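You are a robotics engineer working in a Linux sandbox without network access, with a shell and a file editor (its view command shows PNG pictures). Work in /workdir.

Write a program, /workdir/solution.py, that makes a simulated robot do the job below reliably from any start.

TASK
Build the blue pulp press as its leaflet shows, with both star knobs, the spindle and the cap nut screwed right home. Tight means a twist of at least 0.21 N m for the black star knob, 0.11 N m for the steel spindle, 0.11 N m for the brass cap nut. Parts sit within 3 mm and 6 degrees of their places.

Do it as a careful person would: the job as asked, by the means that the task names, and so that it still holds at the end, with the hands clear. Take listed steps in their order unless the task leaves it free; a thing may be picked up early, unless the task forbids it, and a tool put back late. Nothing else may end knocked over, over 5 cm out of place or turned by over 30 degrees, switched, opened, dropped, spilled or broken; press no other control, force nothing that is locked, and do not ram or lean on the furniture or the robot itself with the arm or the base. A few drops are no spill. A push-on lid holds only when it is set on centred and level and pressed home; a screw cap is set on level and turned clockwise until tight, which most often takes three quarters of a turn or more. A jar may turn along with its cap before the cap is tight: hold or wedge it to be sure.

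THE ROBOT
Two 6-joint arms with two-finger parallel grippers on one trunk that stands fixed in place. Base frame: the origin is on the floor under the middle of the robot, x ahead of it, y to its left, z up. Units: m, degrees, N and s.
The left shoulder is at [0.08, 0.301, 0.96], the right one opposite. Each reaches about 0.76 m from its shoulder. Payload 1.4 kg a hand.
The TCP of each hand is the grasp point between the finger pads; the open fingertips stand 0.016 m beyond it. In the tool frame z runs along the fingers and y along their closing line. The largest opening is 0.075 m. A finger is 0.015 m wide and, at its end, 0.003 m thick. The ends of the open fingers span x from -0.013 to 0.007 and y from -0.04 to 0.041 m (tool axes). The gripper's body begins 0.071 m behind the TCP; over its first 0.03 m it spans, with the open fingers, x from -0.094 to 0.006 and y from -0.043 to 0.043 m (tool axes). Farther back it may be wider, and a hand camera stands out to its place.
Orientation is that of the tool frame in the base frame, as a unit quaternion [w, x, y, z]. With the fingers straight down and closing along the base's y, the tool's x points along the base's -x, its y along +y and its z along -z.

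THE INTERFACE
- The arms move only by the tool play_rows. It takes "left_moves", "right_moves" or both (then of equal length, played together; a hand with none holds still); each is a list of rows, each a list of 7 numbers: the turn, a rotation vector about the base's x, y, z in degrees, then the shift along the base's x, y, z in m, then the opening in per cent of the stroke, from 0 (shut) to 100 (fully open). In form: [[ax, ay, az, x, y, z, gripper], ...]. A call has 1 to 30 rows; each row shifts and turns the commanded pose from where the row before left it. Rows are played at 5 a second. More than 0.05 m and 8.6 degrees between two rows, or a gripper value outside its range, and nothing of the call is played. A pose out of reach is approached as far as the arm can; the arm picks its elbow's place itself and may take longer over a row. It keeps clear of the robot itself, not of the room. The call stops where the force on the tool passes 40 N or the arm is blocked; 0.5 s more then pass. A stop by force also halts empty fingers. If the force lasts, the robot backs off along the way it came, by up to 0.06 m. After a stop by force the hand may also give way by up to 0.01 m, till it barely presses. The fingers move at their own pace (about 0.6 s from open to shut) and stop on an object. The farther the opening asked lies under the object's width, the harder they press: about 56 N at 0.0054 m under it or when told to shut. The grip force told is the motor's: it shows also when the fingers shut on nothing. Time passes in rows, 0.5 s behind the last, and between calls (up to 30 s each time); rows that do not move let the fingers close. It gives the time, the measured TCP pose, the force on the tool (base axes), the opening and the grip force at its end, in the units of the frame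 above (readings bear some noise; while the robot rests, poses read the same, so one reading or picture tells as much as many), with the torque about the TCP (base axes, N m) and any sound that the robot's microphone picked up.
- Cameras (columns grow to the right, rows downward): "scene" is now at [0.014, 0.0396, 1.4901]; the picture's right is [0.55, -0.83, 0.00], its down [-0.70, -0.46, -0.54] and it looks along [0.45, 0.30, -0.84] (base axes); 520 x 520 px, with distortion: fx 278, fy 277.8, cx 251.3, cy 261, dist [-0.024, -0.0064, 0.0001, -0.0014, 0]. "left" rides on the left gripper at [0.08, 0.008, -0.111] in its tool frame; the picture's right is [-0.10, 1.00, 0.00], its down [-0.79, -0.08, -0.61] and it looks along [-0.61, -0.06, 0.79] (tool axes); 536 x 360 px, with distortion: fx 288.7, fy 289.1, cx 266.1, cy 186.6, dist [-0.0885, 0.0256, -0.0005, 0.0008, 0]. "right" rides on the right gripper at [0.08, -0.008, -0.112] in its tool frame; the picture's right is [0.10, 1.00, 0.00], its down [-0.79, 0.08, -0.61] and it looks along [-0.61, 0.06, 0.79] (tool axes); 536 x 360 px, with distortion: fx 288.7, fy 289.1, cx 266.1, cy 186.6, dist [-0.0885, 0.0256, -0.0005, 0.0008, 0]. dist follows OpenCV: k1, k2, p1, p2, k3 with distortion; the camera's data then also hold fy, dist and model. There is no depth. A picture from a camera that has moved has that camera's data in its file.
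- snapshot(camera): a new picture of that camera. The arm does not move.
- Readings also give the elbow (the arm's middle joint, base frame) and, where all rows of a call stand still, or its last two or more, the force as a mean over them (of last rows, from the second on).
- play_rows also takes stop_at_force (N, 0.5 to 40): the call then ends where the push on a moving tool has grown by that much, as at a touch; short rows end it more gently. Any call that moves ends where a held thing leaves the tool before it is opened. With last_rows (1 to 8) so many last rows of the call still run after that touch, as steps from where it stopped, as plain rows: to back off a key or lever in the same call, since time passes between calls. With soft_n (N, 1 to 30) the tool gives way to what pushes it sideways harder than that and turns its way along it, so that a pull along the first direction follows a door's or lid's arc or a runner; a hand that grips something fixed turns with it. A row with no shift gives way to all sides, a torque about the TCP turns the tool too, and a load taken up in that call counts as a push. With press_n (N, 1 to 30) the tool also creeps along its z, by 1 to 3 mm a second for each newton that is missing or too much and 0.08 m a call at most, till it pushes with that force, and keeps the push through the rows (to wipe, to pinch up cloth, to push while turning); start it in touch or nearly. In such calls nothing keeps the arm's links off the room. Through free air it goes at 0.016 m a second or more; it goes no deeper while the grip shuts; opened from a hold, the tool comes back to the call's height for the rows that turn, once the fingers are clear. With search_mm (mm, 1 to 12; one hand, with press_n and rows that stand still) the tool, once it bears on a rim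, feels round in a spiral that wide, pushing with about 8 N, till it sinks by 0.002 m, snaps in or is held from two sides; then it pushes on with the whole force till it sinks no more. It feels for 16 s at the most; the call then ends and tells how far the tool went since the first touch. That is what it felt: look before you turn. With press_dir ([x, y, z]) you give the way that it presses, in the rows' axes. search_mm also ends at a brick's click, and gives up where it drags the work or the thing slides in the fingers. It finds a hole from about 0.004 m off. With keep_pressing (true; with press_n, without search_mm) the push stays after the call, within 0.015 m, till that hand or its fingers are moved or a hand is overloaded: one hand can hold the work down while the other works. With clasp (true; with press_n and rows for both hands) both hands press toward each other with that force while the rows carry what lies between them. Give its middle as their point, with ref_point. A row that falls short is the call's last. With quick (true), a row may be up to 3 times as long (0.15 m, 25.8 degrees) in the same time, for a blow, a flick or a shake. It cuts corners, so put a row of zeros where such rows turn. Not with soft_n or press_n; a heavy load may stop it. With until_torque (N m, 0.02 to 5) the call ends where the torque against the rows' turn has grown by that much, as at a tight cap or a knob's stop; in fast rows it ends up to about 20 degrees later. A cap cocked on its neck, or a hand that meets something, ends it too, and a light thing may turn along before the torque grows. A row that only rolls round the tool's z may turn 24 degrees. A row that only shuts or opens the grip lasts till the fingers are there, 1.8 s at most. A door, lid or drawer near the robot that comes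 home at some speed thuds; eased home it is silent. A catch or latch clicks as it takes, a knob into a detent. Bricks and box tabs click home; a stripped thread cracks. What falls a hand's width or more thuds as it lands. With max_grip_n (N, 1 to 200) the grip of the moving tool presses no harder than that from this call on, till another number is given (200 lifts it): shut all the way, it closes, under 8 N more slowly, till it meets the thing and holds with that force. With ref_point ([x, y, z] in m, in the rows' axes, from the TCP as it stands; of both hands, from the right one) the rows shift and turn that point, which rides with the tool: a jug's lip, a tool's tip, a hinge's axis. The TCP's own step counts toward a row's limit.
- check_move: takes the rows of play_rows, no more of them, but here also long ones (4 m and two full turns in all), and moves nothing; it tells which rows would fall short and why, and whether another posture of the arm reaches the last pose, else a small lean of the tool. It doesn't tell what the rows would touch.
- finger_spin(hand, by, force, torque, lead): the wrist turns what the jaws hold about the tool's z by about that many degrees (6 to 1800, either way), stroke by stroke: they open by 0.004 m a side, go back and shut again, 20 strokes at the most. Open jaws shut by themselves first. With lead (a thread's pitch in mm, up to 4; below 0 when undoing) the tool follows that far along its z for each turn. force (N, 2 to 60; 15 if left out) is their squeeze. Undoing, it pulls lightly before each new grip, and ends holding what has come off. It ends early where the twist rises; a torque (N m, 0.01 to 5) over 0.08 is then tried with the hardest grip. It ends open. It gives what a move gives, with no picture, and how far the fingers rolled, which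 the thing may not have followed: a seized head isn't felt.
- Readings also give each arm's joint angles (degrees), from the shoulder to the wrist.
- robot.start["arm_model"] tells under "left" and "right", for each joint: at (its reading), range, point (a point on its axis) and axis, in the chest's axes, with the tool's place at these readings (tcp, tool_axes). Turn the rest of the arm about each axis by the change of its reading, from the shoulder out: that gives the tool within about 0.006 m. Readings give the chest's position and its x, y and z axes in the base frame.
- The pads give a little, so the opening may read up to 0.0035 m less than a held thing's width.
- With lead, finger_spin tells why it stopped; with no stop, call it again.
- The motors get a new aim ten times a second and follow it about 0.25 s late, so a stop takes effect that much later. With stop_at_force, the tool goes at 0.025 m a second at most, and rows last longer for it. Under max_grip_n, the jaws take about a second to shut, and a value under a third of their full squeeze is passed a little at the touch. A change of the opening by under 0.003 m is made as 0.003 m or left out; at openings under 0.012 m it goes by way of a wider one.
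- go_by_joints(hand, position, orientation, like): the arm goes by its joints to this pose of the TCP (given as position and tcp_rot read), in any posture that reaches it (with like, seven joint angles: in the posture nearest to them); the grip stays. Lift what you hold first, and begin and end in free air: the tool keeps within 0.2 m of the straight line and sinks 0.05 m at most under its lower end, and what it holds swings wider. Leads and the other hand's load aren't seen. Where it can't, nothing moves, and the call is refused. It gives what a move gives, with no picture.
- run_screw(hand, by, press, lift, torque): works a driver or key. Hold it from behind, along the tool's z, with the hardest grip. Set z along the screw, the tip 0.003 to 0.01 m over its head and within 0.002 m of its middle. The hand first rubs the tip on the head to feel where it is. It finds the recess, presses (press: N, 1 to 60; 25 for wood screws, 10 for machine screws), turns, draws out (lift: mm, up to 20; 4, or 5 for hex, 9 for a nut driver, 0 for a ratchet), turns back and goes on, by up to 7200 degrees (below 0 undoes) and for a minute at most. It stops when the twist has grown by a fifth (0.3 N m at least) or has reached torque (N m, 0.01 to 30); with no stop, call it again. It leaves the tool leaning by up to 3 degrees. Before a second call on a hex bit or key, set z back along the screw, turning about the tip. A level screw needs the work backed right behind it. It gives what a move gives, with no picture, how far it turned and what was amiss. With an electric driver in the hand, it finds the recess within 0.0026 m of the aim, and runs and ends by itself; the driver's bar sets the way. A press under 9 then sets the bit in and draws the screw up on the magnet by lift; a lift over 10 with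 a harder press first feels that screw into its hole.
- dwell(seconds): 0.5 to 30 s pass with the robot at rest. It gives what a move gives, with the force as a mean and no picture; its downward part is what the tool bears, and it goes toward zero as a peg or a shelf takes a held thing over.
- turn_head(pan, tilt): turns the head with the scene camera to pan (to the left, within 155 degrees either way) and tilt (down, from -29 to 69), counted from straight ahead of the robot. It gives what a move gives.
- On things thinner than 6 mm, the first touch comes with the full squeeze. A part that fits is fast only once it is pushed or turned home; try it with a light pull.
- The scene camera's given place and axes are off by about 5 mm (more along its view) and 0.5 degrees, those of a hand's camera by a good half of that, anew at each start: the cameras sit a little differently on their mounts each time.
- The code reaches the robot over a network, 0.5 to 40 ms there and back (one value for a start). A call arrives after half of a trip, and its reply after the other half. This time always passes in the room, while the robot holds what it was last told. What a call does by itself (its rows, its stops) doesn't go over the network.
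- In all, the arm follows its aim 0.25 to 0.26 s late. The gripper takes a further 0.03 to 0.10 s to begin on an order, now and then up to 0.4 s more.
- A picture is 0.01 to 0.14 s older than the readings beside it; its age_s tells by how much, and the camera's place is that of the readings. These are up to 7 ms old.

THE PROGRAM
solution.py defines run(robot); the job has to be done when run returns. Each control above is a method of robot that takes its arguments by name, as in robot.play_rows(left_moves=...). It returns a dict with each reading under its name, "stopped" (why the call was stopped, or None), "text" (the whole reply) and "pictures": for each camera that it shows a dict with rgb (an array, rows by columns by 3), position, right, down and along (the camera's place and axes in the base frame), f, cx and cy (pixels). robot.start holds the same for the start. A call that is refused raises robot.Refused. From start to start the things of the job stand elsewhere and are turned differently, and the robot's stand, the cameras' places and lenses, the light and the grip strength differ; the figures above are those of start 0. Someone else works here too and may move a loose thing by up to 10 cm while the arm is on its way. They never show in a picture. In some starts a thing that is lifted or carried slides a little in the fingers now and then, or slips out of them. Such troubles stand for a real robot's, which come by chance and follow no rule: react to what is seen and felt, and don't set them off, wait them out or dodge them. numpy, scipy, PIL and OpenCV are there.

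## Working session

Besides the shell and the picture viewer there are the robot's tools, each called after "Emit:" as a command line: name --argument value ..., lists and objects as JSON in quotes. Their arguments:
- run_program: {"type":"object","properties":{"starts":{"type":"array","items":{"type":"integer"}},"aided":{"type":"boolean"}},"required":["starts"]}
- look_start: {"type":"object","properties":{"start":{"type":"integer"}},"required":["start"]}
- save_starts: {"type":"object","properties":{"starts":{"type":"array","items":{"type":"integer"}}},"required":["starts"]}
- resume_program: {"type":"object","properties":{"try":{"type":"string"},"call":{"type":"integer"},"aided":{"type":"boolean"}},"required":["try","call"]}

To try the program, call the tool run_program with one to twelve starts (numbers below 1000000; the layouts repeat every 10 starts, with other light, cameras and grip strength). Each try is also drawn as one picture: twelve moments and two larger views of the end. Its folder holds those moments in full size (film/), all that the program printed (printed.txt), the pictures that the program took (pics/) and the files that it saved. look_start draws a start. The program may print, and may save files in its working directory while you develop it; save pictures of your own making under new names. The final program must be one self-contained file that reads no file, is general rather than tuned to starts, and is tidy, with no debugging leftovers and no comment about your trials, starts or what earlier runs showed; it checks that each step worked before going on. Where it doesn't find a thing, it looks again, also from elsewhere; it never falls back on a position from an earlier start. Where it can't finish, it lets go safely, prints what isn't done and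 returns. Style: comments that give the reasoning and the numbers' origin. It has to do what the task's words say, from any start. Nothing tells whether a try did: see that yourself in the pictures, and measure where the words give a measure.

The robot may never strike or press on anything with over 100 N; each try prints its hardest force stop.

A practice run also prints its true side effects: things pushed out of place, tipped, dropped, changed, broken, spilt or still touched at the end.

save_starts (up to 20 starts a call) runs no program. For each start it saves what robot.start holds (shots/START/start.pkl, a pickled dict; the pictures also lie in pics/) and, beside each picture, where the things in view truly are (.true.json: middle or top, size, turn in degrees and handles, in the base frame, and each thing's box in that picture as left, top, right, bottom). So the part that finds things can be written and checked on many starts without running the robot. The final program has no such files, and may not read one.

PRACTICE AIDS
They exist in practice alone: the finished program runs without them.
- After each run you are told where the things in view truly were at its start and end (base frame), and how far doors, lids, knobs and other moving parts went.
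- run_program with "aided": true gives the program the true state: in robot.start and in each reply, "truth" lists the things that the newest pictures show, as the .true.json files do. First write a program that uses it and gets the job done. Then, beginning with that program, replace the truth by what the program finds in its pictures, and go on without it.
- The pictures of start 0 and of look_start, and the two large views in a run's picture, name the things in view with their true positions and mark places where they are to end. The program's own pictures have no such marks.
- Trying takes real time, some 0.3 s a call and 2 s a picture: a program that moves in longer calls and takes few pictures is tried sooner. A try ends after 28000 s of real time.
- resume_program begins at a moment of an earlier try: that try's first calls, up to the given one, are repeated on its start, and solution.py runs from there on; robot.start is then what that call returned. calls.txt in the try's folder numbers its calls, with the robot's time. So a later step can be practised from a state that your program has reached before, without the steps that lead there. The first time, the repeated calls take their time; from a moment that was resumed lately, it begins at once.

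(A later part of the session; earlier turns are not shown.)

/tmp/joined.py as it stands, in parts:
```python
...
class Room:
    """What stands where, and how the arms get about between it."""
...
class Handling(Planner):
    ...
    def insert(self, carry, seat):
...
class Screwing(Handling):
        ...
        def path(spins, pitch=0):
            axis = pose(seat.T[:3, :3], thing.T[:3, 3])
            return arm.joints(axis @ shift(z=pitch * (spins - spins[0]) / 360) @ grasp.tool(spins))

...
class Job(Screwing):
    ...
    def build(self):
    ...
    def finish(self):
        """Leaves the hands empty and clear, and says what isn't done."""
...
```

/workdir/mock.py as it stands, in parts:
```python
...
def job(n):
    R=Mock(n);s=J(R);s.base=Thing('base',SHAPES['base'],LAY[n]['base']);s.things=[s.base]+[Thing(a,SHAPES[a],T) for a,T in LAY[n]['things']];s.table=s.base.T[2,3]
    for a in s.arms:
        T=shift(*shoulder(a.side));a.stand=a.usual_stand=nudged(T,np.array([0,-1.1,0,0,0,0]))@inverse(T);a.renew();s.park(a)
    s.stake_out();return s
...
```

```bash
cd /workdir && cat mock.py | head -120; cat build.py lint.py; nproc
```

```text
"""mock.py layout...: runs the job on a kinematic stand-in (no pictures, no contacts)"""
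from off import *
import solution as S, traceback
LAY=pickle.load(open('/workdir/lays.pkl','rb'))
class Stop(Exception):pass
class Mock:
    class Refused(Exception):pass
    def __init__(s,n):
        s.start=pickle.load(open(f'/workdir/shots/{n}/start.pkl','rb'));s.r=dict(s.start,stopped=None);s.t=0;s.calls=0;s.pics=0
        s.cmd={};s.q={};s.width=0
        for k,side in SIDES.items():
            w,x,y,z=s.start[k+'_tcp_rot'];s.cmd[k]=pose(Rotation.from_quat([x,y,z,w]).as_matrix(),s.start[k+'_position']);s.q[k]=joints_for(side,s.cmd[k])
    def snapshot(s,camera): s.pics+=1;return s.start
    def go_by_joints(s,hand,position,orientation,like=None):
        w,x,y,z=orientation;s.cmd[hand]=pose(Rotation.from_quat([x,y,z,w]).as_matrix(),position);s.calls+=1;return dict(s.r)
    def play_rows(s,**k):
        s.calls+=1;s.r=dict(s.r,stopped=None)
        for nm,side in SIDES.items():
            rows=k.get(nm+'_moves') or []
            assert len(rows)<=30
            for row in rows:
                row=np.array(row);assert norm(row[:3])<=8.6 and norm(row[3:6])<=.05 and 0<=row[6]<=100
                s.cmd[nm]=nudged(s.cmd[nm],row[:6]);a=joints_for(side,s.cmd[nm])
                f=np.array([.45,.3+2.4*norm((s.cmd[nm][:3,3]-shoulder(side))[:2]),1,.8,.85,.8]);s.q[nm]=np.clip(s.q[nm],a-f,a+f);s.t+=.2
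            if rows:
                s.t+=.5;T=tool_pose(side,s.q[nm]);x,y,z,w=Rotation.from_matrix(T[:3,:3]).as_quat()
                s.r[nm+'_tcp_rot']=[w,x,y,z];s.r[nm+'_position']=T[:3,3];s.r[nm+'_grip_width']=max(row[6]*.00075,s.width)if row[6]==0 else row[6]*.00075
                s.r[nm+'_moment']=[0,0,.7 if len(rows)==3 and row[6]==0 else 0]
        return s.r
def fake_fit(views,subjects,things,freedom,*a): return {t:1 for t in subjects},{t:100 for t in subjects},{}
S.fit=fake_fit;S.hunt=lambda *a:None;S.slopes=lambda r:None
S.Survey.match_spindle=lambda s,*a:(9,s.named('spindle')[0]);S.Survey.find_again=lambda s,t:(s.missing.discard(t),print('AGAIN',t.name,end=' | '))
S.print=lambda *a:None
class J(Job):
    def note(s,kind,*a):
        if kind in os.environ.get('K','plan,staging,strokes,mishap').split(','): print(kind[:3],*[round(x,2) if isinstance(x,float) else x for x in a if not isinstance(x,(View,Thing))],end=' | ')
    def recover(s,thing,seat):
        if s.setbacks>1:raise Mishap('x') if s.setbacks<0 else Stop()
        Job.recover(s,thing,seat)
    def surround(s,arm,thing,grasp,*a): s.robot.width=grasp.width-.001;return Job.surround(s,arm,thing,grasp,*a)
    def advance(s,thing,seat):
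        if thing.name in os.environ.get('N',thing.name).split(','):
            try:return Job.advance(s,thing,seat)
            except (Mishap,Stop) as e:
                print('FAIL',thing.name,e)
                for a in s.arms:a.held=None
        thing.attach(s.base);thing.T=seat.T;return True
    def rake(s,thing,p): print('RAKE',thing.name,bool(p.hoe),(p.start[:3,3]*1e3).round(),((p.end-p.start)[:3,3]*1e3).round(),end=' | ');Job.rake(s,thing,p)
def job(n):
    R=Mock(n);s=J(R);s.base=Thing('base',SHAPES['base'],LAY[n]['base']);s.things=[s.base]+[Thing(a,SHAPES[a],T) for a,T in LAY[n]['things']];s.table=s.base.T[2,3]
    for a in s.arms:
        T=shift(*shoulder(a.side));a.stand=a.usual_stand=nudged(T,np.array([0,-1.1,0,0,0,0]))@inverse(T);a.renew();s.park(a)
    s.stake_out();return s
if __name__=='__main__':
  for n in map(int,sys.argv[1:]):
    s=job(n);t0=time.time();print('layout',n)
    try:s.build();s.finish()
    except Exception:traceback.print_exc()
    print('  t',round(s.robot.t),'calls',s.robot.calls,'pics',s.robot.pics,'cpu',round(time.time()-t0))
"""build.py [dev file ...]: joins src/ (and dev files) into solution.py"""
import glob,sys,os
def source(): return ''.join(open(f).read() for f in sorted(glob.glob('/workdir/src/*.py')))
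def clean():
    s=source().replace("    def note(self, *what):\n        pass\n\n","")
    return ''.join(l for l in s.splitlines(True) if not l.lstrip().startswith('self.note(') and not l.rstrip().endswith('# dev'))
if __name__=='__main__':
    s=(source() if sys.argv[1:] else clean())+''.join('\n\n'+open(f).read() for f in sys.argv[1:])
    compile(s,'solution.py','exec');open('/workdir/solution.py','w').write(s);print(len(s.split('\n')),'lines')
    os.makedirs('/tmp/chk',exist_ok=True);os.system('cd /tmp/chk && python3 -c "import runpy;runpy.run_path(\'/workdir/solution.py\');print(\'imports\')"')
"""names that are used but never defined, and functions that are never used"""
import ast,builtins,sys,collections
src=open(sys.argv[1] if len(sys.argv)>1 else 'solution.py').read();t=ast.parse(src)
defd=set(dir(builtins));use=collections.Counter();fn=set()
for n in ast.walk(t):
    if isinstance(n,(ast.FunctionDef,ast.ClassDef)):defd.add(n.name);fn.add(n.name)
    if isinstance(n,ast.arg):defd.add(n.arg)
    if isinstance(n,ast.alias):defd.add((n.asname or n.name).split('.')[0])
    if isinstance(n,ast.ExceptHandler) and n.name:defd.add(n.name)
    if isinstance(n,ast.Name):
        if isinstance(n.ctx,ast.Store):defd.add(n.id);fn.add(n.id)
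        else:use[n.id]+=1
    if isinstance(n,ast.Attribute) and isinstance(n.ctx,ast.Load):use[n.attr]+=1
names={n.id for n in ast.walk(t) if isinstance(n,ast.Name) and isinstance(n.ctx,ast.Load)}
print('undefined',names-defd);print('unused',sorted(f for f in fn if not use[f] and not f.startswith('_')))
2
```

```bash
cd /workdir && sed -n 1,140p src/10_shapes.py; cat src/20_parts.py
```

```text
"""Builds the blue pulp press in the order of its leaflet.

Lengths are in m and angles in degrees, but shapes are drawn up in mm. A pose is a
4 x 4 matrix; most functions also take whole stacks of them.
"""
import collections
import contextlib
import copy
import functools
import itertools
from typing import NamedTuple

import cv2
import numpy as np
from scipy.optimize import least_squares
from scipy.sparse.csgraph import dijkstra
from scipy.spatial import ConvexHull, cKDTree
from scipy.spatial.distance import cdist
from scipy.spatial.transform import Rotation

MM = 0.001


# ---------------------------------------------------------------------------- poses

def shift(x=0.0, y=0.0, z=0.0):
    x, y, z = np.broadcast_arrays(x, y, z)
    T = np.tile(np.eye(4), x.shape + (1, 1))
    T[..., :3, 3] = np.stack([x, y, z], -1)
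    return T


def turn(axis, degrees):
    a = np.radians(degrees)
    i, j = {"x": (1, 2), "y": (2, 0), "z": (0, 1)}[axis]
    T = np.tile(np.eye(4), np.shape(a) + (1, 1))
    T[..., i, i] = T[..., j, j] = np.cos(a)
    T[..., j, i], T[..., i, j] = np.sin(a), -np.sin(a)
    return T


def pose(R, p):
    T = shift(*np.moveaxis(np.asarray(p, float), -1, 0))
    T[..., :3, :3] = R
    return T


def inverse(T):
    R = np.swapaxes(T[..., :3, :3], -1, -2)
    return pose(R, -(R @ T[..., :3, 3:])[..., 0])


def squared(T):
    """T with its axes at right angles again; rounding errors would grow with each update."""
    U, _, V = np.linalg.svd(T[:3, :3])
    return pose(U @ V, T[:3, 3])


def carried(T, points):
    """Points of the frame T, in the frame that T is given in."""
    moved = np.asarray(points) @ np.swapaxes(T[..., :3, :3], -1, -2)
    return moved + (T[..., :3, 3] if np.ndim(points) == 1 else T[..., None, :3, 3])


def nudged(T, twist):
    """T turned about its own origin (twist[:3]) and shifted (twist[3:]), in outer axes."""
    R = Rotation.from_rotvec(twist[..., :3], degrees=True).as_matrix()
    return pose(R @ T[..., :3, :3], T[..., :3, 3] + twist[..., 3:])


def gap(A, B):
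    """The twist that takes pose A to pose B."""
    R = B[..., :3, :3] @ np.swapaxes(A[..., :3, :3], -1, -2)
    return np.concatenate([Rotation.from_matrix(R).as_rotvec(degrees=True),
                           B[..., :3, 3] - A[..., :3, 3]], -1)


def norm(v):
    return np.sqrt(np.sum(np.square(v), -1))


def unit(v):
    return v / (norm(v)[..., None] + 1e-12)


def bearing(v):
    return np.degrees(np.arctan2(v[..., 1], v[..., 0]))


def wrapped(angle, period=360):
    return (angle + period / 2) % period - period / 2


def lean(T):
    """Angle between a pose's z and the vertical."""
    return np.degrees(np.arccos(np.clip(T[..., 2, 2], -1, 1)))


def grid(*axes):
    return [a.ravel() for a in np.meshgrid(*axes, indexing="ij")]


class Frame:
    """A pose that may ride on another: a part on the press or in a hand, a hand's camera."""

    def __init__(self, local, parent=None):
        self.local, self.parent = local, parent

    @property
    def T(self):
        return self.local if self.parent is None else self.parent.T @ self.local

    @T.setter
    def T(self, T):
        self.local = squared(T if self.parent is None else inverse(self.parent.T) @ T)

    def attach(self, parent):
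        T, self.parent = self.T, parent
        self.T = T

    def chain(self):
        return [self] + (self.parent.chain() if self.parent else [])


# --------------------------------------------------------------------------- solids
# One description of each thing serves for its edges in a picture, for what it hides
# and for the room that the arms have to leave it.

EDGE_STEP = 2 * MM      # about 3 px in a hand's close view: samples are near independent


def steps(length, least=2):
    """Evenly spread fractions along an edge."""
    n = max(least, int(length / EDGE_STEP))
    return (np.arange(n)[:, None] + 0.5) / n


class Tube:
    """A cylinder or cone about z. `seen` lists the edges worth matching: the rims at its
    bottom and top, the bore's rims over and under, and the sides."""


# ------------------------------------------------------------------------ the press
# Sizes in mm, measured in close pictures of the parts. Each part's origin is the middle
# of its underside as it sits in the press. The base's x runs through both rods and its
# tongue points along -y.

RODS = (-75, 75)
ROD_TOP = 176
CUP_RING = -82.4

SHAPES = {
    "base": Shape(
        Prism(0, 11.5, box(-97.7, 97.7, -53.7, 53.7, 18), seen="bt"),
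        Prism(0, 11.5, box(-30.8, 30.8, -112.7, 0, 18), seen="bt"),
        Tube(11.5, 16.8, 24.5, 22.4, at=at(y=CUP_RING), seen="o"),
        Tube(11.5, 46, 39.2, top=30.3, seen="bs"),
        Tube(46, 52.5, 48.4, seen=""),
        Tube(46, 61, 51.7, 48.2, seen="btos"),
        *[Tube(11.5, 62, 15.4, top=11.9, at=at(x)) for x in RODS],
        *[Tube(62, ROD_TOP, 4, at=at(x), seen="ts") for x in RODS]),
    "cup": Shape(Tube(1.4, 32.4, 20, 19.9, top=23, seen="btos"), Tube(0, 2, 19, seen="")),
    "dish": Shape(
        Tube(0, 21.6, 46, 43, seen="btos"), Tube(0, 4, 43, seen="t"), Tube(4, 13, 3, seen="s"),
        Tube(45, 74.8, 6.8, 3.2, at=at(z=7.7) @ turn("x", 90), seen="tos"),
        *[Prism(4, 12, box(35, 43, -4, 4), at=turn("z", a), seen="")
          for a in (45, 135, 225, 315)]),
    "disc": Shape(Tube(0, 14, 29, 4.1)),
    "basket": Shape(Tube(0, 60, 34, 31)),
    "ram": Shape(Tube(0, 8, 30), Tube(8, 60, 10.6)),
    "pillar": Shape(Tube(0, 80, 10, 5.3)),
    "yoke": Shape(
        Prism(0, 18, box(-66, -10, -10, 10), seen="bt"),
        Prism(0, 18, box(10, 66, -10, 10), seen="bt"),
        Tube(0, 18, 17.9, 8, seen="bts"), Tube(18, 22, 13, 9, seen="btos"),
        *[Tube(0, 18, 14.9, 4.5, at=at(x)) for x in RODS]),
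    "knob": Shape(
        Prism(7, 21, rounded([(10.8 * np.sin(a), -10.8 * np.cos(a))
                              for a in np.radians(range(0, 360, 72))], 5.7)),
        Tube(0, 7, 9, seen="bs"), Tube(20.5, 21, 4, seen="t")),
    "spindle": Shape(
        Tube(0, 2, 4.8, top=6.4, seen="b"), Tube(2, 36.2, 6.5, seen="s"), Tube(36.2, 51.6, 14.2),
        Tube(51.6, 74.4, 4.9, seen="ts"), Tube(74.4, 86, 2.8, seen="ts")),
    "wheel": Shape(Tube(0.5, 7.5, 40, 31), Tube(0, 23.7, 13.1, 5.4, seen="tos")),
    "nut": Shape(Tube(0, 12, 12.5, 3.1, seen="btus"), Tube(12, 15.8, 11.1, top=9, seen="s"),
                 Tube(15.8, 19.6, 9, top=3, seen="s")),
    "holder": Shape(
        Prism(0, 7.5, box(-26, 26, -75, 75, 6), seen="bt"),
        Tube(7.5, 47, 14, 8, at=at(y=52), seen="btos"),
        *[Tube(7.5, 30, 3.5, at=at(y=y), seen="") for y in (-4, -54)]),
    "leaflet": Shape(
        Prism(-8, 0, box(-213, 213, -5, 320), at=at(z=6) @ turn("x", 56), seen=""),
        Outline([(-213, 100, 0), (-213, 0, 0), (213, 0, 0), (213, 100, 0)],
                at=at(z=6) @ turn("x", 52))),
}


class Part(NamedTuple):
    """How a part is held and where it goes; lengths in mm."""
    pinch: float        # height at which the fingers take it
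    width: float        # its width there
    squeeze: float      # N
    weight: float       # N, from its size and material
    host: str           # the part that guides it to its place
    seats: list         # that place, in the host's frame
    entry: float        # height over the seat at which the host begins to guide it
    play: float         # how far off centre it still goes in
    turns: int = 0      # how many turned positions look and fit alike; 0 for a round part
    thread: float = 0   # height over the seat at which it stops sliding and must be turned
    pitch: float = 0
    tight: float = 0    # N m, as the task asks


# In the order of the leaflet.
PARTS = {
    "cup": Part(24, 45, 12, 0.2, "base", [at(y=CUP_RING, z=11.5)], 5.3, 2),
    "dish": Part(16, 6, 40, 0.8, "base", [at(z=52.5)], 8.5, 2, turns=1),
    "disc": Part(12.5, 58, 25, 0.3, "dish", [at(z=4)], 9, 1),
    "basket": Part(48, 68, 25, 0.8, "dish", [at(z=4)], 14, 1),
    "ram": Part(54, 21, 30, 0.3, "basket", [at(z=14)], 46, 1),
    "pillar": Part(60, 20, 30, 0.5, "base", [at(x, z=62) for x in RODS], ROD_TOP - 62, 1.3),
    "yoke": Part(15, 36, 40, 0.8, "base", [at(z=142)], ROD_TOP - 142, 0.8, turns=2),
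    "knob": Part(15.5, 32, 20, 0.2, "base", [at(x, z=160) for x in RODS], ROD_TOP - 160, 1,
                 thread=7.5, pitch=1.25, tight=0.21),
    "spindle": Part(46, 29, 30, 0.8, "yoke", [at(z=-10.2)], 32.2, 1,
                    thread=11.4, pitch=2, tight=0.11),
    "wheel": Part(21, 26, 30, 0.4, "spindle", [at(z=52)], 34, 1),
    "nut": Part(14, 25, 20, 0.3, "spindle", [at(z=76)], 10, 1, thread=6, pitch=1, tight=0.11),
}
```

```bash
cd /workdir && python3 build.py dev/log.py >/dev/null 2>&1; python3 build.py && python3 lint.py && awk 'length>100{print FILENAME": "FNR}' solution.py; cat off.py | head -20; (K=mishap timeout 500 python3 mock.py 0 1 2 3 4 > /tmp/m1.txt 2>&1 & K=mishap timeout 500 python3 mock.py 5 6 7 8 9 > /tmp/m2.txt 2>&1; wait); cat /tmp/m1.txt /tmp/m2.txt
```

```text
imports
2899 lines
undefined set()
unused []
"""offline helpers: from off import *"""
import sys,types,pickle,json,glob,time,os
import build
_m=types.ModuleType('solution');sys.modules['solution']=_m
open('/tmp/joined.py','w').write(build.source())
exec(compile(build.source(),'/tmp/joined.py','exec'),_m.__dict__)
globals().update({k:v for k,v in _m.__dict__.items() if not k.startswith('__')})
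from sheet import sheet,crop
np.set_printoptions(suppress=True,precision=2,linewidth=170)
class Still:
    def __init__(s,n): s.start=pickle.load(open(f'/workdir/shots/{n}/start.pkl','rb'))
    def snapshot(s,camera): return s.start
def true_things(T):
    out=[]
    for t in T:
        n=t['name'].split()[-1]
        if n not in SHAPES: continue
        c=np.array(t['centre']);Y=turn('z',t.get('yaw',0)+0.)
        if n=='spindle' and t.get('tilt',0)>30: P=shift(*c)@Y@turn('y',-t['tilt'])@at(z=-43)
        else:
layout 0
  t 1713 calls 829 pics 169 cpu 56
layout 1
  t 1688 calls 810 pics 169 cpu 43
layout 2
RAKE spindle True [-16.  16.  -6.] [-15. -79.   1.] | AGAIN spindle |   t 1800 calls 882 pics 178 cpu 95
layout 3
  t 1729 calls 811 pics 169 cpu 52
layout 4
  t 1731 calls 837 pics 171 cpu 39
layout 5
  t 1729 calls 833 pics 171 cpu 51
layout 6
  t 1714 calls 812 pics 170 cpu 48
layout 7
  t 1709 calls 822 pics 169 cpu 53
layout 8
  t 1754 calls 833 pics 169 cpu 53
layout 9
RAKE wheel True [ 27. -12.  21.] [-80.   7.   0.] | AGAIN wheel |   t 1771 calls 834 pics 175 cpu 78
```

```bash
cd /workdir && cat > /tmp/t_empty.py <<'E'
import sys;sys.path.insert(0,'/workdir')
import os;os.environ['K']='mishap'
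from mock import *
orig=S.Room.vantages;cnt=[0]
pw=S.Handling.post_watcher
def post(s,arm,seat,entry):
    cnt[0]+=1
    if MODE=='empty':
        s.vantages=lambda *a,**k:tuple(x[:0] for x in orig(s,*a,**k))
    r=pw(s,arm,seat,entry);print(arm.held.name,len(r),end=' | ')
    s.__dict__.pop('vantages',None)
    return r
S.Handling.post_watcher=post
MODE=sys.argv[1]
for n in map(int,sys.argv[2:]):
    s=job(n)
    s.build();s.finish();print()
E
(N=cup,pillar timeout 500 python3 /tmp/t_empty.py empty 1 > /tmp/m1.txt 2>&1; timeout 400 python3 /tmp/t_empty.py n 0 1 2 3 >> /tmp/m1.txt 2>&1 ) & timeout 500 python3 /tmp/t_empty.py n 4 5 6 7 8 9 > /tmp/m2.txt 2>&1; wait; cat /tmp/m1.txt /tmp/m2.txt
```

```text
cup 1 | pillar 1 | pillar 1 | 
cup 2 | dish 2 | disc 2 | basket 2 | ram 2 | pillar 2 | pillar 2 | yoke 2 | knob 2 | knob 2 | spindle 2 | wheel 2 | nut 2 | 
cup 2 | dish 2 | disc 2 | basket 2 | ram 2 | pillar 2 | pillar 2 | yoke 2 | knob 2 | knob 2 | spindle 2 | wheel 2 | nut 2 | 
RAKE spindle True [-16.  16.  -6.] [-15. -79.   1.] | AGAIN spindle | cup 2 | dish 2 | disc 2 | basket 2 | ram 2 | pillar 2 | pillar 2 | yoke 2 | knob 2 | knob 2 | spindle 2 | wheel 2 | nut 2 | 
cup 2 | dish 2 | disc 2 | basket 2 | ram 2 | pillar 2 | pillar 2 | yoke 2 | knob 2 | knob 2 | spindle 2 | wheel 2 | nut 2 | 
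cup 2 | dish 2 | disc 2 | basket 2 | ram 2 | pillar 2 | pillar 2 | yoke 2 | knob 2 | knob 2 | spindle 2 | wheel 2 | nut 2 | 
cup 2 | dish 2 | disc 2 | basket 2 | ram 2 | pillar 2 | pillar 2 | yoke 2 | knob 2 | knob 2 | spindle 2 | wheel 2 | nut 2 | 
cup 2 | dish 2 | disc 2 | basket 2 | ram 2 | pillar 2 | pillar 2 | yoke 2 | knob 2 | knob 2 | spindle 2 | wheel 2 | nut 2 | 
cup 2 | dish 2 | disc 2 | basket 2 | ram 2 | pillar 2 | pillar 2 | yoke 2 | knob 2 | knob 2 | spindle 2 | wheel 2 | nut 2 | 
cup 2 | dish 2 | disc 2 | basket 2 | ram 2 | pillar 2 | pillar 2 | yoke 2 | knob 2 | knob 2 | spindle 2 | wheel 2 | nut 2 | 
RAKE wheel True [ 27. -12.  21.] [-80.   7.   0.] | AGAIN wheel | cup 2 | dish 2 | disc 2 | basket 2 | ram 2 | pillar 2 | pillar 2 | yoke 2 | knob 2 | knob 2 | spindle 2 | wheel 2 | nut 2 | 
```

```bash
cd /workdir && cat src/70_survey.py
```

```text
# ------------------------------------------------------ getting to know robot and table

def persistent(look):
    """A look that is cut short is tried twice more; its vantage is drawn anew each time."""
    @functools.wraps(look)
    def again(self, *args, **options):
        for _ in range(2):
            try:
                return look(self, *args, **options)
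            except Halted as mishap:
                print(f"{mishap}; looking from elsewhere".capitalize())
                self.draw_back()
        return look(self, *args, **options)
    return again


class Survey(Room):
    """Finds the base, measures the robot's own errors against it, then finds the parts."""

    def find_base(self):
        pan, tilt = self.robot.start["head pan, tilt"]
        for more in (0, 25, -25):
            if more:
                self.robot.turn_head(pan=pan + more, tilt=tilt)
            view = self.look()
            chart = Chart([view], shift(0.48, 0, self.table), (0.8, 1.4))
            for T in chart.candidates("base", np.eye(4), range(-180, 180, 5), 3):
                base = Thing("base", SHAPES["base"], T)
                found = fit([view], [base], [base], {base: spread((0, 0, 3), (5, 5, 10))},
                            (4, 3, 3, 2, 2))[0]
                if found[base] > 0.5 and chart.colour_share(base, []) > 0.6:
                    self.base, self.things, self.table = base, [base], T[2, 3]
                    self.guess = base.T
                    self.fence_in(carried(base.T, [[-0.35, 0, 0], [0.35, 0, 0]]))
                    return view
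        raise Mishap("the base is nowhere to be seen")

    def fence_in(self, P):
        """Only the room between the parts and the arms is known to be free. To the sides of
        it there may be bottles (0.1 m high), and farther out a wall."""
        self.fences = []
        for outward in np.outer((-1, 1), self.base.T[:3, 0]):
            parts = (P @ outward).max()
            parked = [arm.balls(PARKED, finger_balls(WIDEST)) for arm in self.arms]
            arms = max((centres @ outward + radii).max() for centres, radii in parked)
            self.fences.append((outward, parts + 0.07, max(parts + 0.11, arms + 0.04)))

    def fit_mount(self, arm, views):
        """The camera's true place on the hand, from where its pictures show the fingers."""
        camera, copies = Frame(arm.mount), [copy.copy(view) for view in views]
        for view in copies:
            view.camera, view.hands, view.balls = camera, [], view.balls[:0]
        fingers = Thing("fingers", finger_outlines(arm.side, arm.opening), np.eye(4))
        fit(copies, [fingers], [], {camera: spread(0.3, 4)}, (16, 16, 12, 12, 8, 8, 5, 5, 3, 2, 2))
        arm.mount = camera.T
        for view in views:
            seen_from = view.camera.T
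            view.camera.local = arm.mount
            view.camera.parent.T = seen_from @ inverse(arm.mount)

    @persistent
    def sight_base(self, arm, visited):
        """Takes a picture of the whole base from a posture unlike those visited, and finds
        from it where the hand truly is. The readings may be 6 degrees off at first."""
        centre = carried(self.base.T, [0, -0.02, 0.04])
        Q, cameras = self.vantages(arm, centre, 0.22, 0.55)
        if len(Q) == 0:
            raise Mishap(f"the {arm.name} hand gets no view of the base")
        distance = norm(cameras[:, :3, 3] - centre)
        merit = self.share_in_view(arm, cameras, carried(self.base.T, self.base.shape.skin[::9]))
        merit = merit ** 3 / distance ** 2
        if visited:
            merit *= cdist(Q * [2, 1, 1, 1, 1, 0.5],
                           np.array(visited) * [2, 1, 1, 1, 1, 0.5]).min(1)
        self.travel(arm, Q[merit.argmax()], WIDEST)
        view, hand = self.look(arm), arm.hand
        right, down, along = view.camera.T[:3, :3].T
        eye, aim = view.eye - hand.T[:3, 3], centre - hand.T[:3, 3]
        for step, n in ((0.5, 12), (0.3, 3)):
            hunt([view], [self.base], self.things, hand, twist_grid(
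                (turning(right, step, eye), n), (turning(down, step, eye), n),
                (turning(unit(aim - eye), 3 * step, eye), 2)))
        found, _, doubt = fit([view], [self.base], self.things, {hand: spread(2, 12)})
        return view, found[self.base], doubt[hand]

    def solve_offsets(self, sightings):
        """The arms' errors and the base's pose that explain all sightings of the base best.
        The sizes expected of them were measured against the level table; flexing leaves
        about 0.6 mm and 0.15 degrees that none of them explains."""
        taken = [(self.arms.index(arm), angles, inverse(self.base.T) @ view.camera.parent.T,
                  np.linalg.inv(np.linalg.cholesky(doubt + spread(0.15, 0.6) ** 2)))
                 for arm, angles, view, doubt in sightings]

        def errors(x):
            offsets = x[:12].reshape(2, 6) * [1.3, 0.8, 0.8, 1.8, 1.8, 1.8]
            askew = x[12:24].reshape(2, 6) @ spread((0.4, 0.4, 0), (6, 6, 2)) - [0, 1.1, 0, 0, 0, 0]
            seats = [shift(*shoulder(arm.side)) for arm in self.arms]
            stands = [nudged(T, twist) @ inverse(T) for T, twist in zip(seats, askew)]
            base = nudged(self.guess, spread((0, 0, 1), (10, 10, 8))[:, 2:] @ x[24:])
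            return offsets, stands, base

        def misfit(x):
            offsets, stands, base = errors(x)
            return np.concatenate([x] + [
                weight @ gap(base @ seen,
                             stands[i] @ tool_pose(self.arms[i].side, angles + offsets[i]))
                for i, angles, seen, weight in taken])

        x = least_squares(misfit, np.zeros(28), loss="soft_l1", f_scale=2).x
        offsets, stands, self.base.T = errors(x)
        self.table = self.base.T[2, 3]
        for (_, _, view, _), (_, _, seen, _) in zip(sightings, taken):
            view.camera.parent.T = self.base.T @ seen
        for arm, offset, stand in zip(self.arms, offsets, stands):
            arm.offset, arm.stand, arm.usual_stand = offset, stand, stand
            arm.renew()
        return misfit(x)

    def calibrate(self):
        """Six good sightings for each arm; returns their pictures."""
        sightings = []
        for arm in self.arms:
            visited, views = [], []
            while len(views) < 6:
                if len(visited) == 12:
                    raise Mishap(f"the {arm.name} hand gets no clear picture of the base")
                view, found, doubt = self.sight_base(arm, visited)
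                visited.append(arm.q)
                if found > 0.5:
                    views.append(view)
                    sightings.append((arm, arm.q - arm.offset, view, doubt))
                    self.fit_mount(arm, views)
                    self.solve_offsets(sightings)
            self.park(arm)
        return [view for _, _, view, _ in sightings]

    @persistent
    def glance(self, point, span=0.12, earlier=(), floor=ROD_TOP * MM):
        """A picture of the table for `span` round a point, from as near and as steeply above
        as the nearer arm gets, and from elsewhere than the `earlier` pictures. While parts
        are still unaccounted for, the arm stays `floor` over the table."""
        arm = min(self.arms, key=lambda a: norm(shoulder(a.side) - point))
        self.park(self.other(arm))
        self.floor = min(self.floor, floor)
        Q, cameras = self.vantages(arm, point, 0.09 + 1.3 * span, 0.5, 30000)
        if len(Q) == 0:
            raise Mishap(f"the {arm.name} hand gets no view of the table")
        x, y = grid(*[np.linspace(-span, span, 7)] * 2)
        P, eyes = point + np.c_[x, y, 0 * x + 0.01], cameras[:, :3, 3]
        merit = self.share_in_view(arm, cameras, P) ** 2
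        merit *= (eyes - point)[:, 2] / norm(eyes - point) ** 3
        for view in earlier:
            merit *= np.minimum(norm(unit(eyes - point) - unit(view.eye - point)), 0.6)
        best = np.argsort(-merit)[:30]
        merit = [merit[k] * in_sight(P, eyes[k], self.things, np.zeros((0, 4))).mean() ** 2
                 for k in best]
        Q = Q[best[np.argsort(merit)[::-1]]]
        if not self.take_post(arm, Q[:4]):
            self.park(arm)
            self.travel(arm, Q[0], WIDEST)
        return self.place_view(self.look(arm))

    def find_leaflet(self, views):
        """The board that carries the leaflet leans behind the press. Its drawings would pass
        for parts, and the hands must stay off it."""
        board = Thing("leaflet", SHAPES["leaflet"], self.base.T @ shift(y=0.2))
        known, back = [self.base, board], self.base.T[:3, 1]
        hunt(views, [board], known, board,
             twist_grid((sliding(back, 3), 30), (turning(UP, 0.7), 25)))
        hunt(views, [board], known, board,
             twist_grid((sliding(board.T[:3, 0], 2), 100), (sliding(back, 2), 2)))
        found = fit(views, [board], known, {board: spread((0, 0, 1), (5, 5, 0))}, (4, 3, 2))[0]
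        if found[board] > 0.5:
            self.things.append(board)

    def likeness(self, thing, views, others):
        """Lays a thing on the pictures that show it best; tells how well it fits them."""
        known = others + [thing]
        best = sorted(views, key=lambda v: -v.edges(thing, known)[3].sum())[:5]
        fit(best, [thing], known, {thing: spread((0, 0, 8), (4, 4, 0))}, (4, 3, 2, 2))
        # Each picture may be off by a mm, which would cost a small part half of its edges.
        mounts = {view.camera: view.camera.local for view in best}
        found, in_view, _ = fit(best, [thing], known, dict.fromkeys(mounts, spread(0, 1)),
                                (3, 2, 2))
        for camera, mount in mounts.items():
            camera.local = mount
        return found[thing] * (in_view[thing] > 15)

    def named(self, name):
        return [t for t in self.things if t.name == name]

    def vacant(self, thing):
        """Whether a thing could lie there: not behind the leaflet's foot, nor inside another."""
        places = [carried(inverse(t.T), spot_under(thing, 0)) for t in self.named("leaflet")]
        behind = any(abs(x) < 0.213 and y > 0.02 for x, y, _ in places)
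        return not behind and not any(overlap(thing, other) for other in self.things)

    def spot(self, name, chart, tumbles=(), riders=()):
        """The part that a chart shows, or None. Even a faint part shows over half of its
        edges, and chance matches seldom reach that, unless it may also have tumbled."""
        if name == "spindle":
            return self.spot_spindle(chart)
        matches = [(0.45, None)]
        for rest, yaws in ways_to_rest(name, tumbles):
            guesses = [Thing(name, SHAPES[name], T) for T in chart.candidates(name, rest, yaws, 12)]
            for thing in list(filter(self.vacant, guesses))[:4]:
                others = self.things + [Thing(t.name, t.shape, t.local, thing) for t in riders]
                if name in BRASS_RINGS and tumbles:
                    chart.orient_by_brass(thing, others)
                if name == "nut" and tumbles and chart.colour_share(thing, others) > 0.2:
                    chart.orient_nut(thing, others)
                # The nut's ribs spoil its outline, but there is no mistaking its colour.
                merit = self.likeness(thing, chart.views, others)
                merit += 0.06 if name == "nut" and tumbles else -0.04 * (lean(rest) > 0)
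                merit *= min(chart.colour_share(thing, others) / 0.5, 1)
                matches += [(merit, thing)] * self.vacant(thing)
        self.note("spot", name, [(round(lean(t.T)), m) for m, t in matches[1:]])
        return max(matches, key=lambda match: match[0])[1]

    def match_spindle(self, views, point, reach, expected=None):
        """The spindle's best pose within `reach` mm of a point on the table, and its merit.
        It may lie on the table or on the holder's plate, or stand in the holder's socket.
        One picture may mistake its ends by a merit of 1 or 2, so an `expected` axis gets 3,
        and more where the picture looks along it."""
        others, holders = [t for t in self.things if t.name != "spindle"], self.named("holder")
        cues = [steel_cues(view, others, point) for view in views]

        def best(poses, moves):
            merits = sum(spindle_merits(v, c, others, poses, moves) for v, c in zip(views, cues))
            if expected is not None:
                across = norm(np.cross(expected, unit(point - views[0].eye)))
                merits -= 3 / (across ** 2 + 0.01) * (poses[:, None, :3, 2] @ expected < 0.95)
            i, j = np.unravel_index(merits.argmax(), merits.shape)
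            return merits[i, j], Thing("spindle", SHAPES["spindle"], shift(*moves[j]) @ poses[i])

        def lying(point, reach, step, yaws):
            x, y = grid(*[np.arange(-reach, reach + step / 2, step) * MM] * 2)
            moves = np.c_[x, y, 0 * x]
            for holder in holders:
                under = carried(inverse(holder.T), point + moves + 3 * MM * UP)
                moves[holder.shape.distance(under) < 0, 2] = 7.5 * MM
            return best(shift(*point) @ turn("z", yaws) @ LYING, moves)

        rough = lying(point, reach, 2 + reach // 20, np.arange(0, 360, 9))[1].T @ inverse(LYING)
        matches = [lying(np.r_[rough[:2, 3], point[2]], 3, 0.75,
                         bearing(rough[:3, 0]) + np.arange(-8, 9, 2))]
        for socket in (holder.T @ at(y=52, z=10) for holder in holders):
            if norm(socket[:3, 3] - point) < 0.04:
                matches.append(best(socket[None], np.zeros((1, 3))))
        return max(matches, key=lambda match: match[0])

    def spot_spindle(self, chart):
        """From afar it is no more than a glint. So the glints are ranked by the pictures at
        hand, and then looked at closely from three sides."""
        points = [(T @ inverse(LYING))[:3, 3]
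                  for T in chart.candidates("spindle", LYING, range(0, 180, 6), 10)
                  if self.vacant(Thing("spindle", SHAPES["spindle"], T))]
        guesses, seen, best = [], [], (10, None)
        for point in points + [carried(t.T, [0, 0.052, 0]) for t in self.named("holder")]:
            ring = point + Tube.ring(0.04, 0.015)[0][::10]
            views = sorted(chart.views, key=lambda v: v.shows(ring, self.things).mean() ** 2
                           * (point - v.eye)[2] / norm(v.eye - point) ** 3)
            guesses.append(self.match_spindle(views[:2], point, 24))
        self.note("glints", [round(m, 1) for m, _ in guesses])
        for _, guess in sorted(guesses, key=lambda guess: -guess[0]):
            point = spot_under(guess, self.table)
            if best[0] < 16 and len(seen) < 5 and all(norm(point - p) > 0.02 for p in seen):
                seen.append(point)
                views = [self.glance(point, 0.07, floor=0.075)]
                merit, thing = self.match_spindle(views, point, 24)
                if merit > 2.5:
                    for _ in range(2):
                        views.append(self.glance(spot_under(thing, self.table), 0.07, views, 0.075))
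                    merit, thing = self.match_spindle(views, point, 24)
                self.note("spindle", views, [thing], merit)
                crowded = any(overlap(thing, t) for t in self.things if t.name != "holder")
                if merit > best[0] and not crowded:
                    best = merit, thing
        return best[1]

    def chart(self, views, origin, size, boldly=False):
        """What is known is left out of the pictures. But the spindle may lie on the holder,
        and a part that is still missing may stand in front of the leaflet's drawings."""
        kept = ("holder", "leaflet") if boldly else ("holder",)
        return Chart(views, origin, size, [t for t in self.things if t.name not in kept])

    def find_clutter(self, views):
        """Other things on the table: where all pictures see a colour that no known part has."""
        chart = Chart(views, self.base.T, (1.3, 0.5), self.things)
        solid, points = True, [np.array([[0, 0, 0.0]])]
        for z in range(8, 140, 16):
            solid = solid & (chart.layer(z, "vivid") > 0.8)
            i, j = np.nonzero(cv2.erode(np.uint8(solid), np.ones((3, 3)))[::2, ::2])
            points += [chart.place(2 * i, 2 * j, (z + more) * MM)[:, :3, 3] for more in (0, 16)]
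        self.clutter = cKDTree(np.concatenate(points))

    def place_view(self, view):
        """Corrects a hand's picture by the things that are known."""
        known = [t for t in self.things if t.name not in ("leaflet", "spindle")]
        if known:
            hand, (right, down, _) = view.camera.parent, view.camera.T[:3, :3].T
            hunt([view], known, self.things, hand,
                 twist_grid((sliding(right, 1.2), 5), (sliding(down, 1.2), 5)))
            fit([view], known, self.things, {hand: spread(0.4, 3)}, (6, 4, 3, 2))
        return view

    def overview(self, earlier=()):
        """Pictures of the table on both sides of the press, and behind it if it's not the
        first time."""
        places = [(x, y) for x in (-0.25, 0.27) for y in (-0.1, 0.1)]
        if earlier:
            places = (places + [(-0.06, 0.1), (0.06, 0.1)]) + self.dice.uniform(-0.04, 0.04, (6, 2))
        return [self.glance(carried(self.base.T, [x, y, 0]), earlier=earlier[-6:])
                for x, y in places]

    @contextlib.contextmanager
    def wary_of(self, thing):
        """While a thing may be anywhere on the table, the arms stay above its height."""
        floor, self.floor = self.floor, min(2 * thing.shape.radius, ROD_TOP * MM) - ROOMY / 2
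        try:
            yield
        finally:
            self.floor = floor

    def find_again(self, thing):
        """Finds a thing that has been moved or dropped; what rides on it goes along."""
        group = [t for t in self.things if thing in t.chain()]
        last = spot_under(thing, self.table)
        self.things = [t for t in self.things if t not in group]
        try:
            with self.wary_of(thing):
                found = self.search(thing.name, last, [t for t in group if t is not thing])
                if thing.name == "nut" or (thing.name in TUMBLES and lean(found.T) > 30):
                    found = self.inspect(found)
        finally:
            self.things += group
        thing.parent, thing.local = None, found.T
        self.extent = np.r_[self.extent, [thing.T[:3, 3]]]
        self.fence_in(self.extent)

    def inspect(self, thing):
        """Just how a fallen part lies shows only from close by."""
        spot, views = spot_under(thing, self.table), []
        for _ in range(3):
            views.append(self.glance(spot, max(thing.shape.radius, 0.07), views))
        chart = self.chart(views, shift(*spot), (0.06 + 2 * thing.shape.radius,) * 2)
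        if thing.name == "nut":
            chart.orient_nut(thing, self.things)
        else:
            thing = self.spot(thing.name, chart, TUMBLES[thing.name]) or thing
        self.note("inspect", views, [thing], lean(thing.T))
        return thing

    def search(self, name, point, riders):
        """Looks round a point from two or three sides, then all over the table."""
        views = [self.glance(point)]
        for wide in (False, False, True, True):
            views += self.overview(views) if wide else [self.glance(point, earlier=views)]
            region = (self.base.T, TABLE) if wide else (shift(*point), (0.34, 0.34))
            for boldly in (False, True):
                chart = self.chart(views, *region, boldly)
                found = self.spot(name, chart, TUMBLES.get(name, ()), riders)
                self.note("again", views[-1:], [found or self.base], bool(found))
                if found:
                    return found
        raise Mishap(f"the {name} is nowhere to be seen")

    def survey(self):
        for arm in self.arms:
            self.park(arm)
        views = [self.find_base()] + self.calibrate()
        fit(views[:1], [self.base], self.things, {self.head: spread(0.5, 5)})
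        views += self.overview()
        self.find_leaflet(views)
        for attempt in range(6):
            # Each round leaves out what the ones before have found: the faintest parts come last.
            self.spot_all(BOLD_PARTS, views, attempt % 2)
            self.spot_all(("cup", "pillar"), views, attempt % 2)
            if not any(self.lacking(name) for name in PARTS if name != "spindle"):
                break
            if attempt % 2:
                views += self.overview(views)
        self.find_clutter(views)
        for attempt in range(3):
            if self.lacking("spindle"):
                views += self.overview(views) if attempt else []
                self.spot_all(["spindle"], views)
        self.stake_out()
        return views  # dev

    def spot_all(self, names, views, boldly=False):
        """Adds those of the named things that are lacking and that the pictures show."""
        lacking = [name for name in names for _ in range(self.lacking(name))]
        chart = lacking and self.chart(views, self.base.T, TABLE, boldly)
        for name in lacking:
            self.things += filter(None, [self.spot(name, chart)])

    def lacking(self, name):
        return (len(PARTS[name].seats) if name in PARTS else 1) - len(self.named(name))

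    def stake_out(self):
        """Between the parts' places there is sure to be table to put things down on."""
        self.extent = np.array([t.T[:3, 3] for t in self.things if t.name != "leaflet"])
        x, y = grid(*[np.arange(-0.5, 0.5, 0.01)] * 2)
        P = carried(self.base.T, np.c_[x, y, 0 * x])
        sides = ConvexHull(self.extent[:, :2]).equations
        self.bench = P[(P[:, :2] @ sides[:, :2].T + sides[:, 2]).max(1) < 0]
        self.fence_in(self.extent)
        self.floor = LOWEST_FLOOR


UP = np.array([0, 0, 1.0])
LYING = at(z=14.5) @ turn("y", 90) @ at(z=-44)      # the spindle, balanced on its collar
YAWS = dict(knob=range(0, 72, 12), dish=range(0, 360, 10), yoke=range(0, 180, 5),
            holder=range(0, 360, 5), base=range(0, 360, 5))
# The tilts at which a part may come to rest after a fall, from its outline; first on its side.
TUMBLES = dict(cup=(84.5, 180), basket=(90,), ram=(110.5,), pillar=(90,), yoke=(90,),
               knob=(90, 180, 43), nut=(90, 131, 180))
BOLD_PARTS = ("yoke", "holder", "ram", "wheel", "knob", "nut", "dish", "basket", "disc")
TABLE = (0.9, 0.48)     # the region round the press that is searched for parts


def resting(name, tilt):
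    """The pose of a part that is tipped over so far, with its middle over the origin."""
    T, shape = turn("x", -tilt), SHAPES[name]
    middle = carried(T, shape.centre * UP)
    return shift(*-middle[:2], -carried(T, shape.skin)[:, 2].min()) @ T


def ways_to_rest(name, tumbles):
    """Its poses upright and at the tilts `tumbles`, each with the yaws that look different."""
    return [(resting(name, tilt), range(0, 360, 6) if tilt % 180 else YAWS.get(name, [0]))
            for tilt in (0, *tumbles)]


def spot_under(thing, table):
    return np.r_[carried(thing.T, thing.shape.centre)[:2], table]


def overlap(a, b):
    inside = b.shape.distance(carried(inverse(b.T) @ a.T, a.shape.skin)) < -1 * MM
    apart = norm(carried(a.T, a.shape.centre) - carried(b.T, b.shape.centre))
    return inside.mean() > 0.1 or (apart < 15 * MM and "holder" not in (a.name, b.name))
```

```bash
cd /workdir && python3 build.py && python3 lint.py && cp solution.py old/solution_036.py && rm -rf old/src_036 && cp -r src old/src_036 && grep -n "note\b\|# dev\|open(" solution.py; diff solution.py old/solution_033.py
```

```text
imports
2899 lines
undefined set()
unused []
2434c2434
<     def post_watcher(self, arm, seat, entry):
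---
>     def post_watcher(self, arm, point):
2437c2437
<         watcher, thing, point = self.other(arm), arm.held, carried(seat.T, [0, 0, entry])
---
>         watcher, thing = self.other(arm), arm.held
2439,2445d2438
<         # It stays there while the part goes all the way down, so it must be out of that way.
<         way = arm.line(shift(z=-height(thing, seat)) @ arm.hand.T)[::-2]
<         C, R = arm.balls(way, finger_balls(arm.opening)[::3])
<         centres, radii = watcher.balls(Q, finger_balls(WIDEST)[::3])
<         least = np.tile(R, len(way)) + radii[:, None] + ROOMY + 5 * MM
<         clear = [k for k, B in enumerate(centres) if (cdist(B, C.reshape(-1, 3)) > least).all()]
<         Q, cameras = Q[clear], cameras[clear]
2536c2529
<                 arms = self.post_watcher(arm, seat, entry)
---
>                 arms = self.post_watcher(arm, carried(seat.T, [0, 0, entry]))
2831,2832c2824
<         # One hand may be in the other's way, so they take turns to go first.
<         for arm in self.arms[::(-1) ** self.setbacks]:
---
>         for arm in self.arms:
2867,2873c2859,2867
<         for arm in 3 * self.arms:       # one may have to wait till the other is out of its way
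<             try:
<                 self.let_go(arm)
<                 self.draw_back()
<                 self.park(arm)
<             except Mishap as mishap:
<                 print(f"While clearing away: {mishap}")
---
>         for arm in self.arms:
>             for _ in range(3):
>                 try:
>                     self.let_go(arm)
>                     self.draw_back()
>                     self.park(arm)
>                     break
>                 except Mishap as mishap:
>                     print(f"While clearing away: {mishap}")
```

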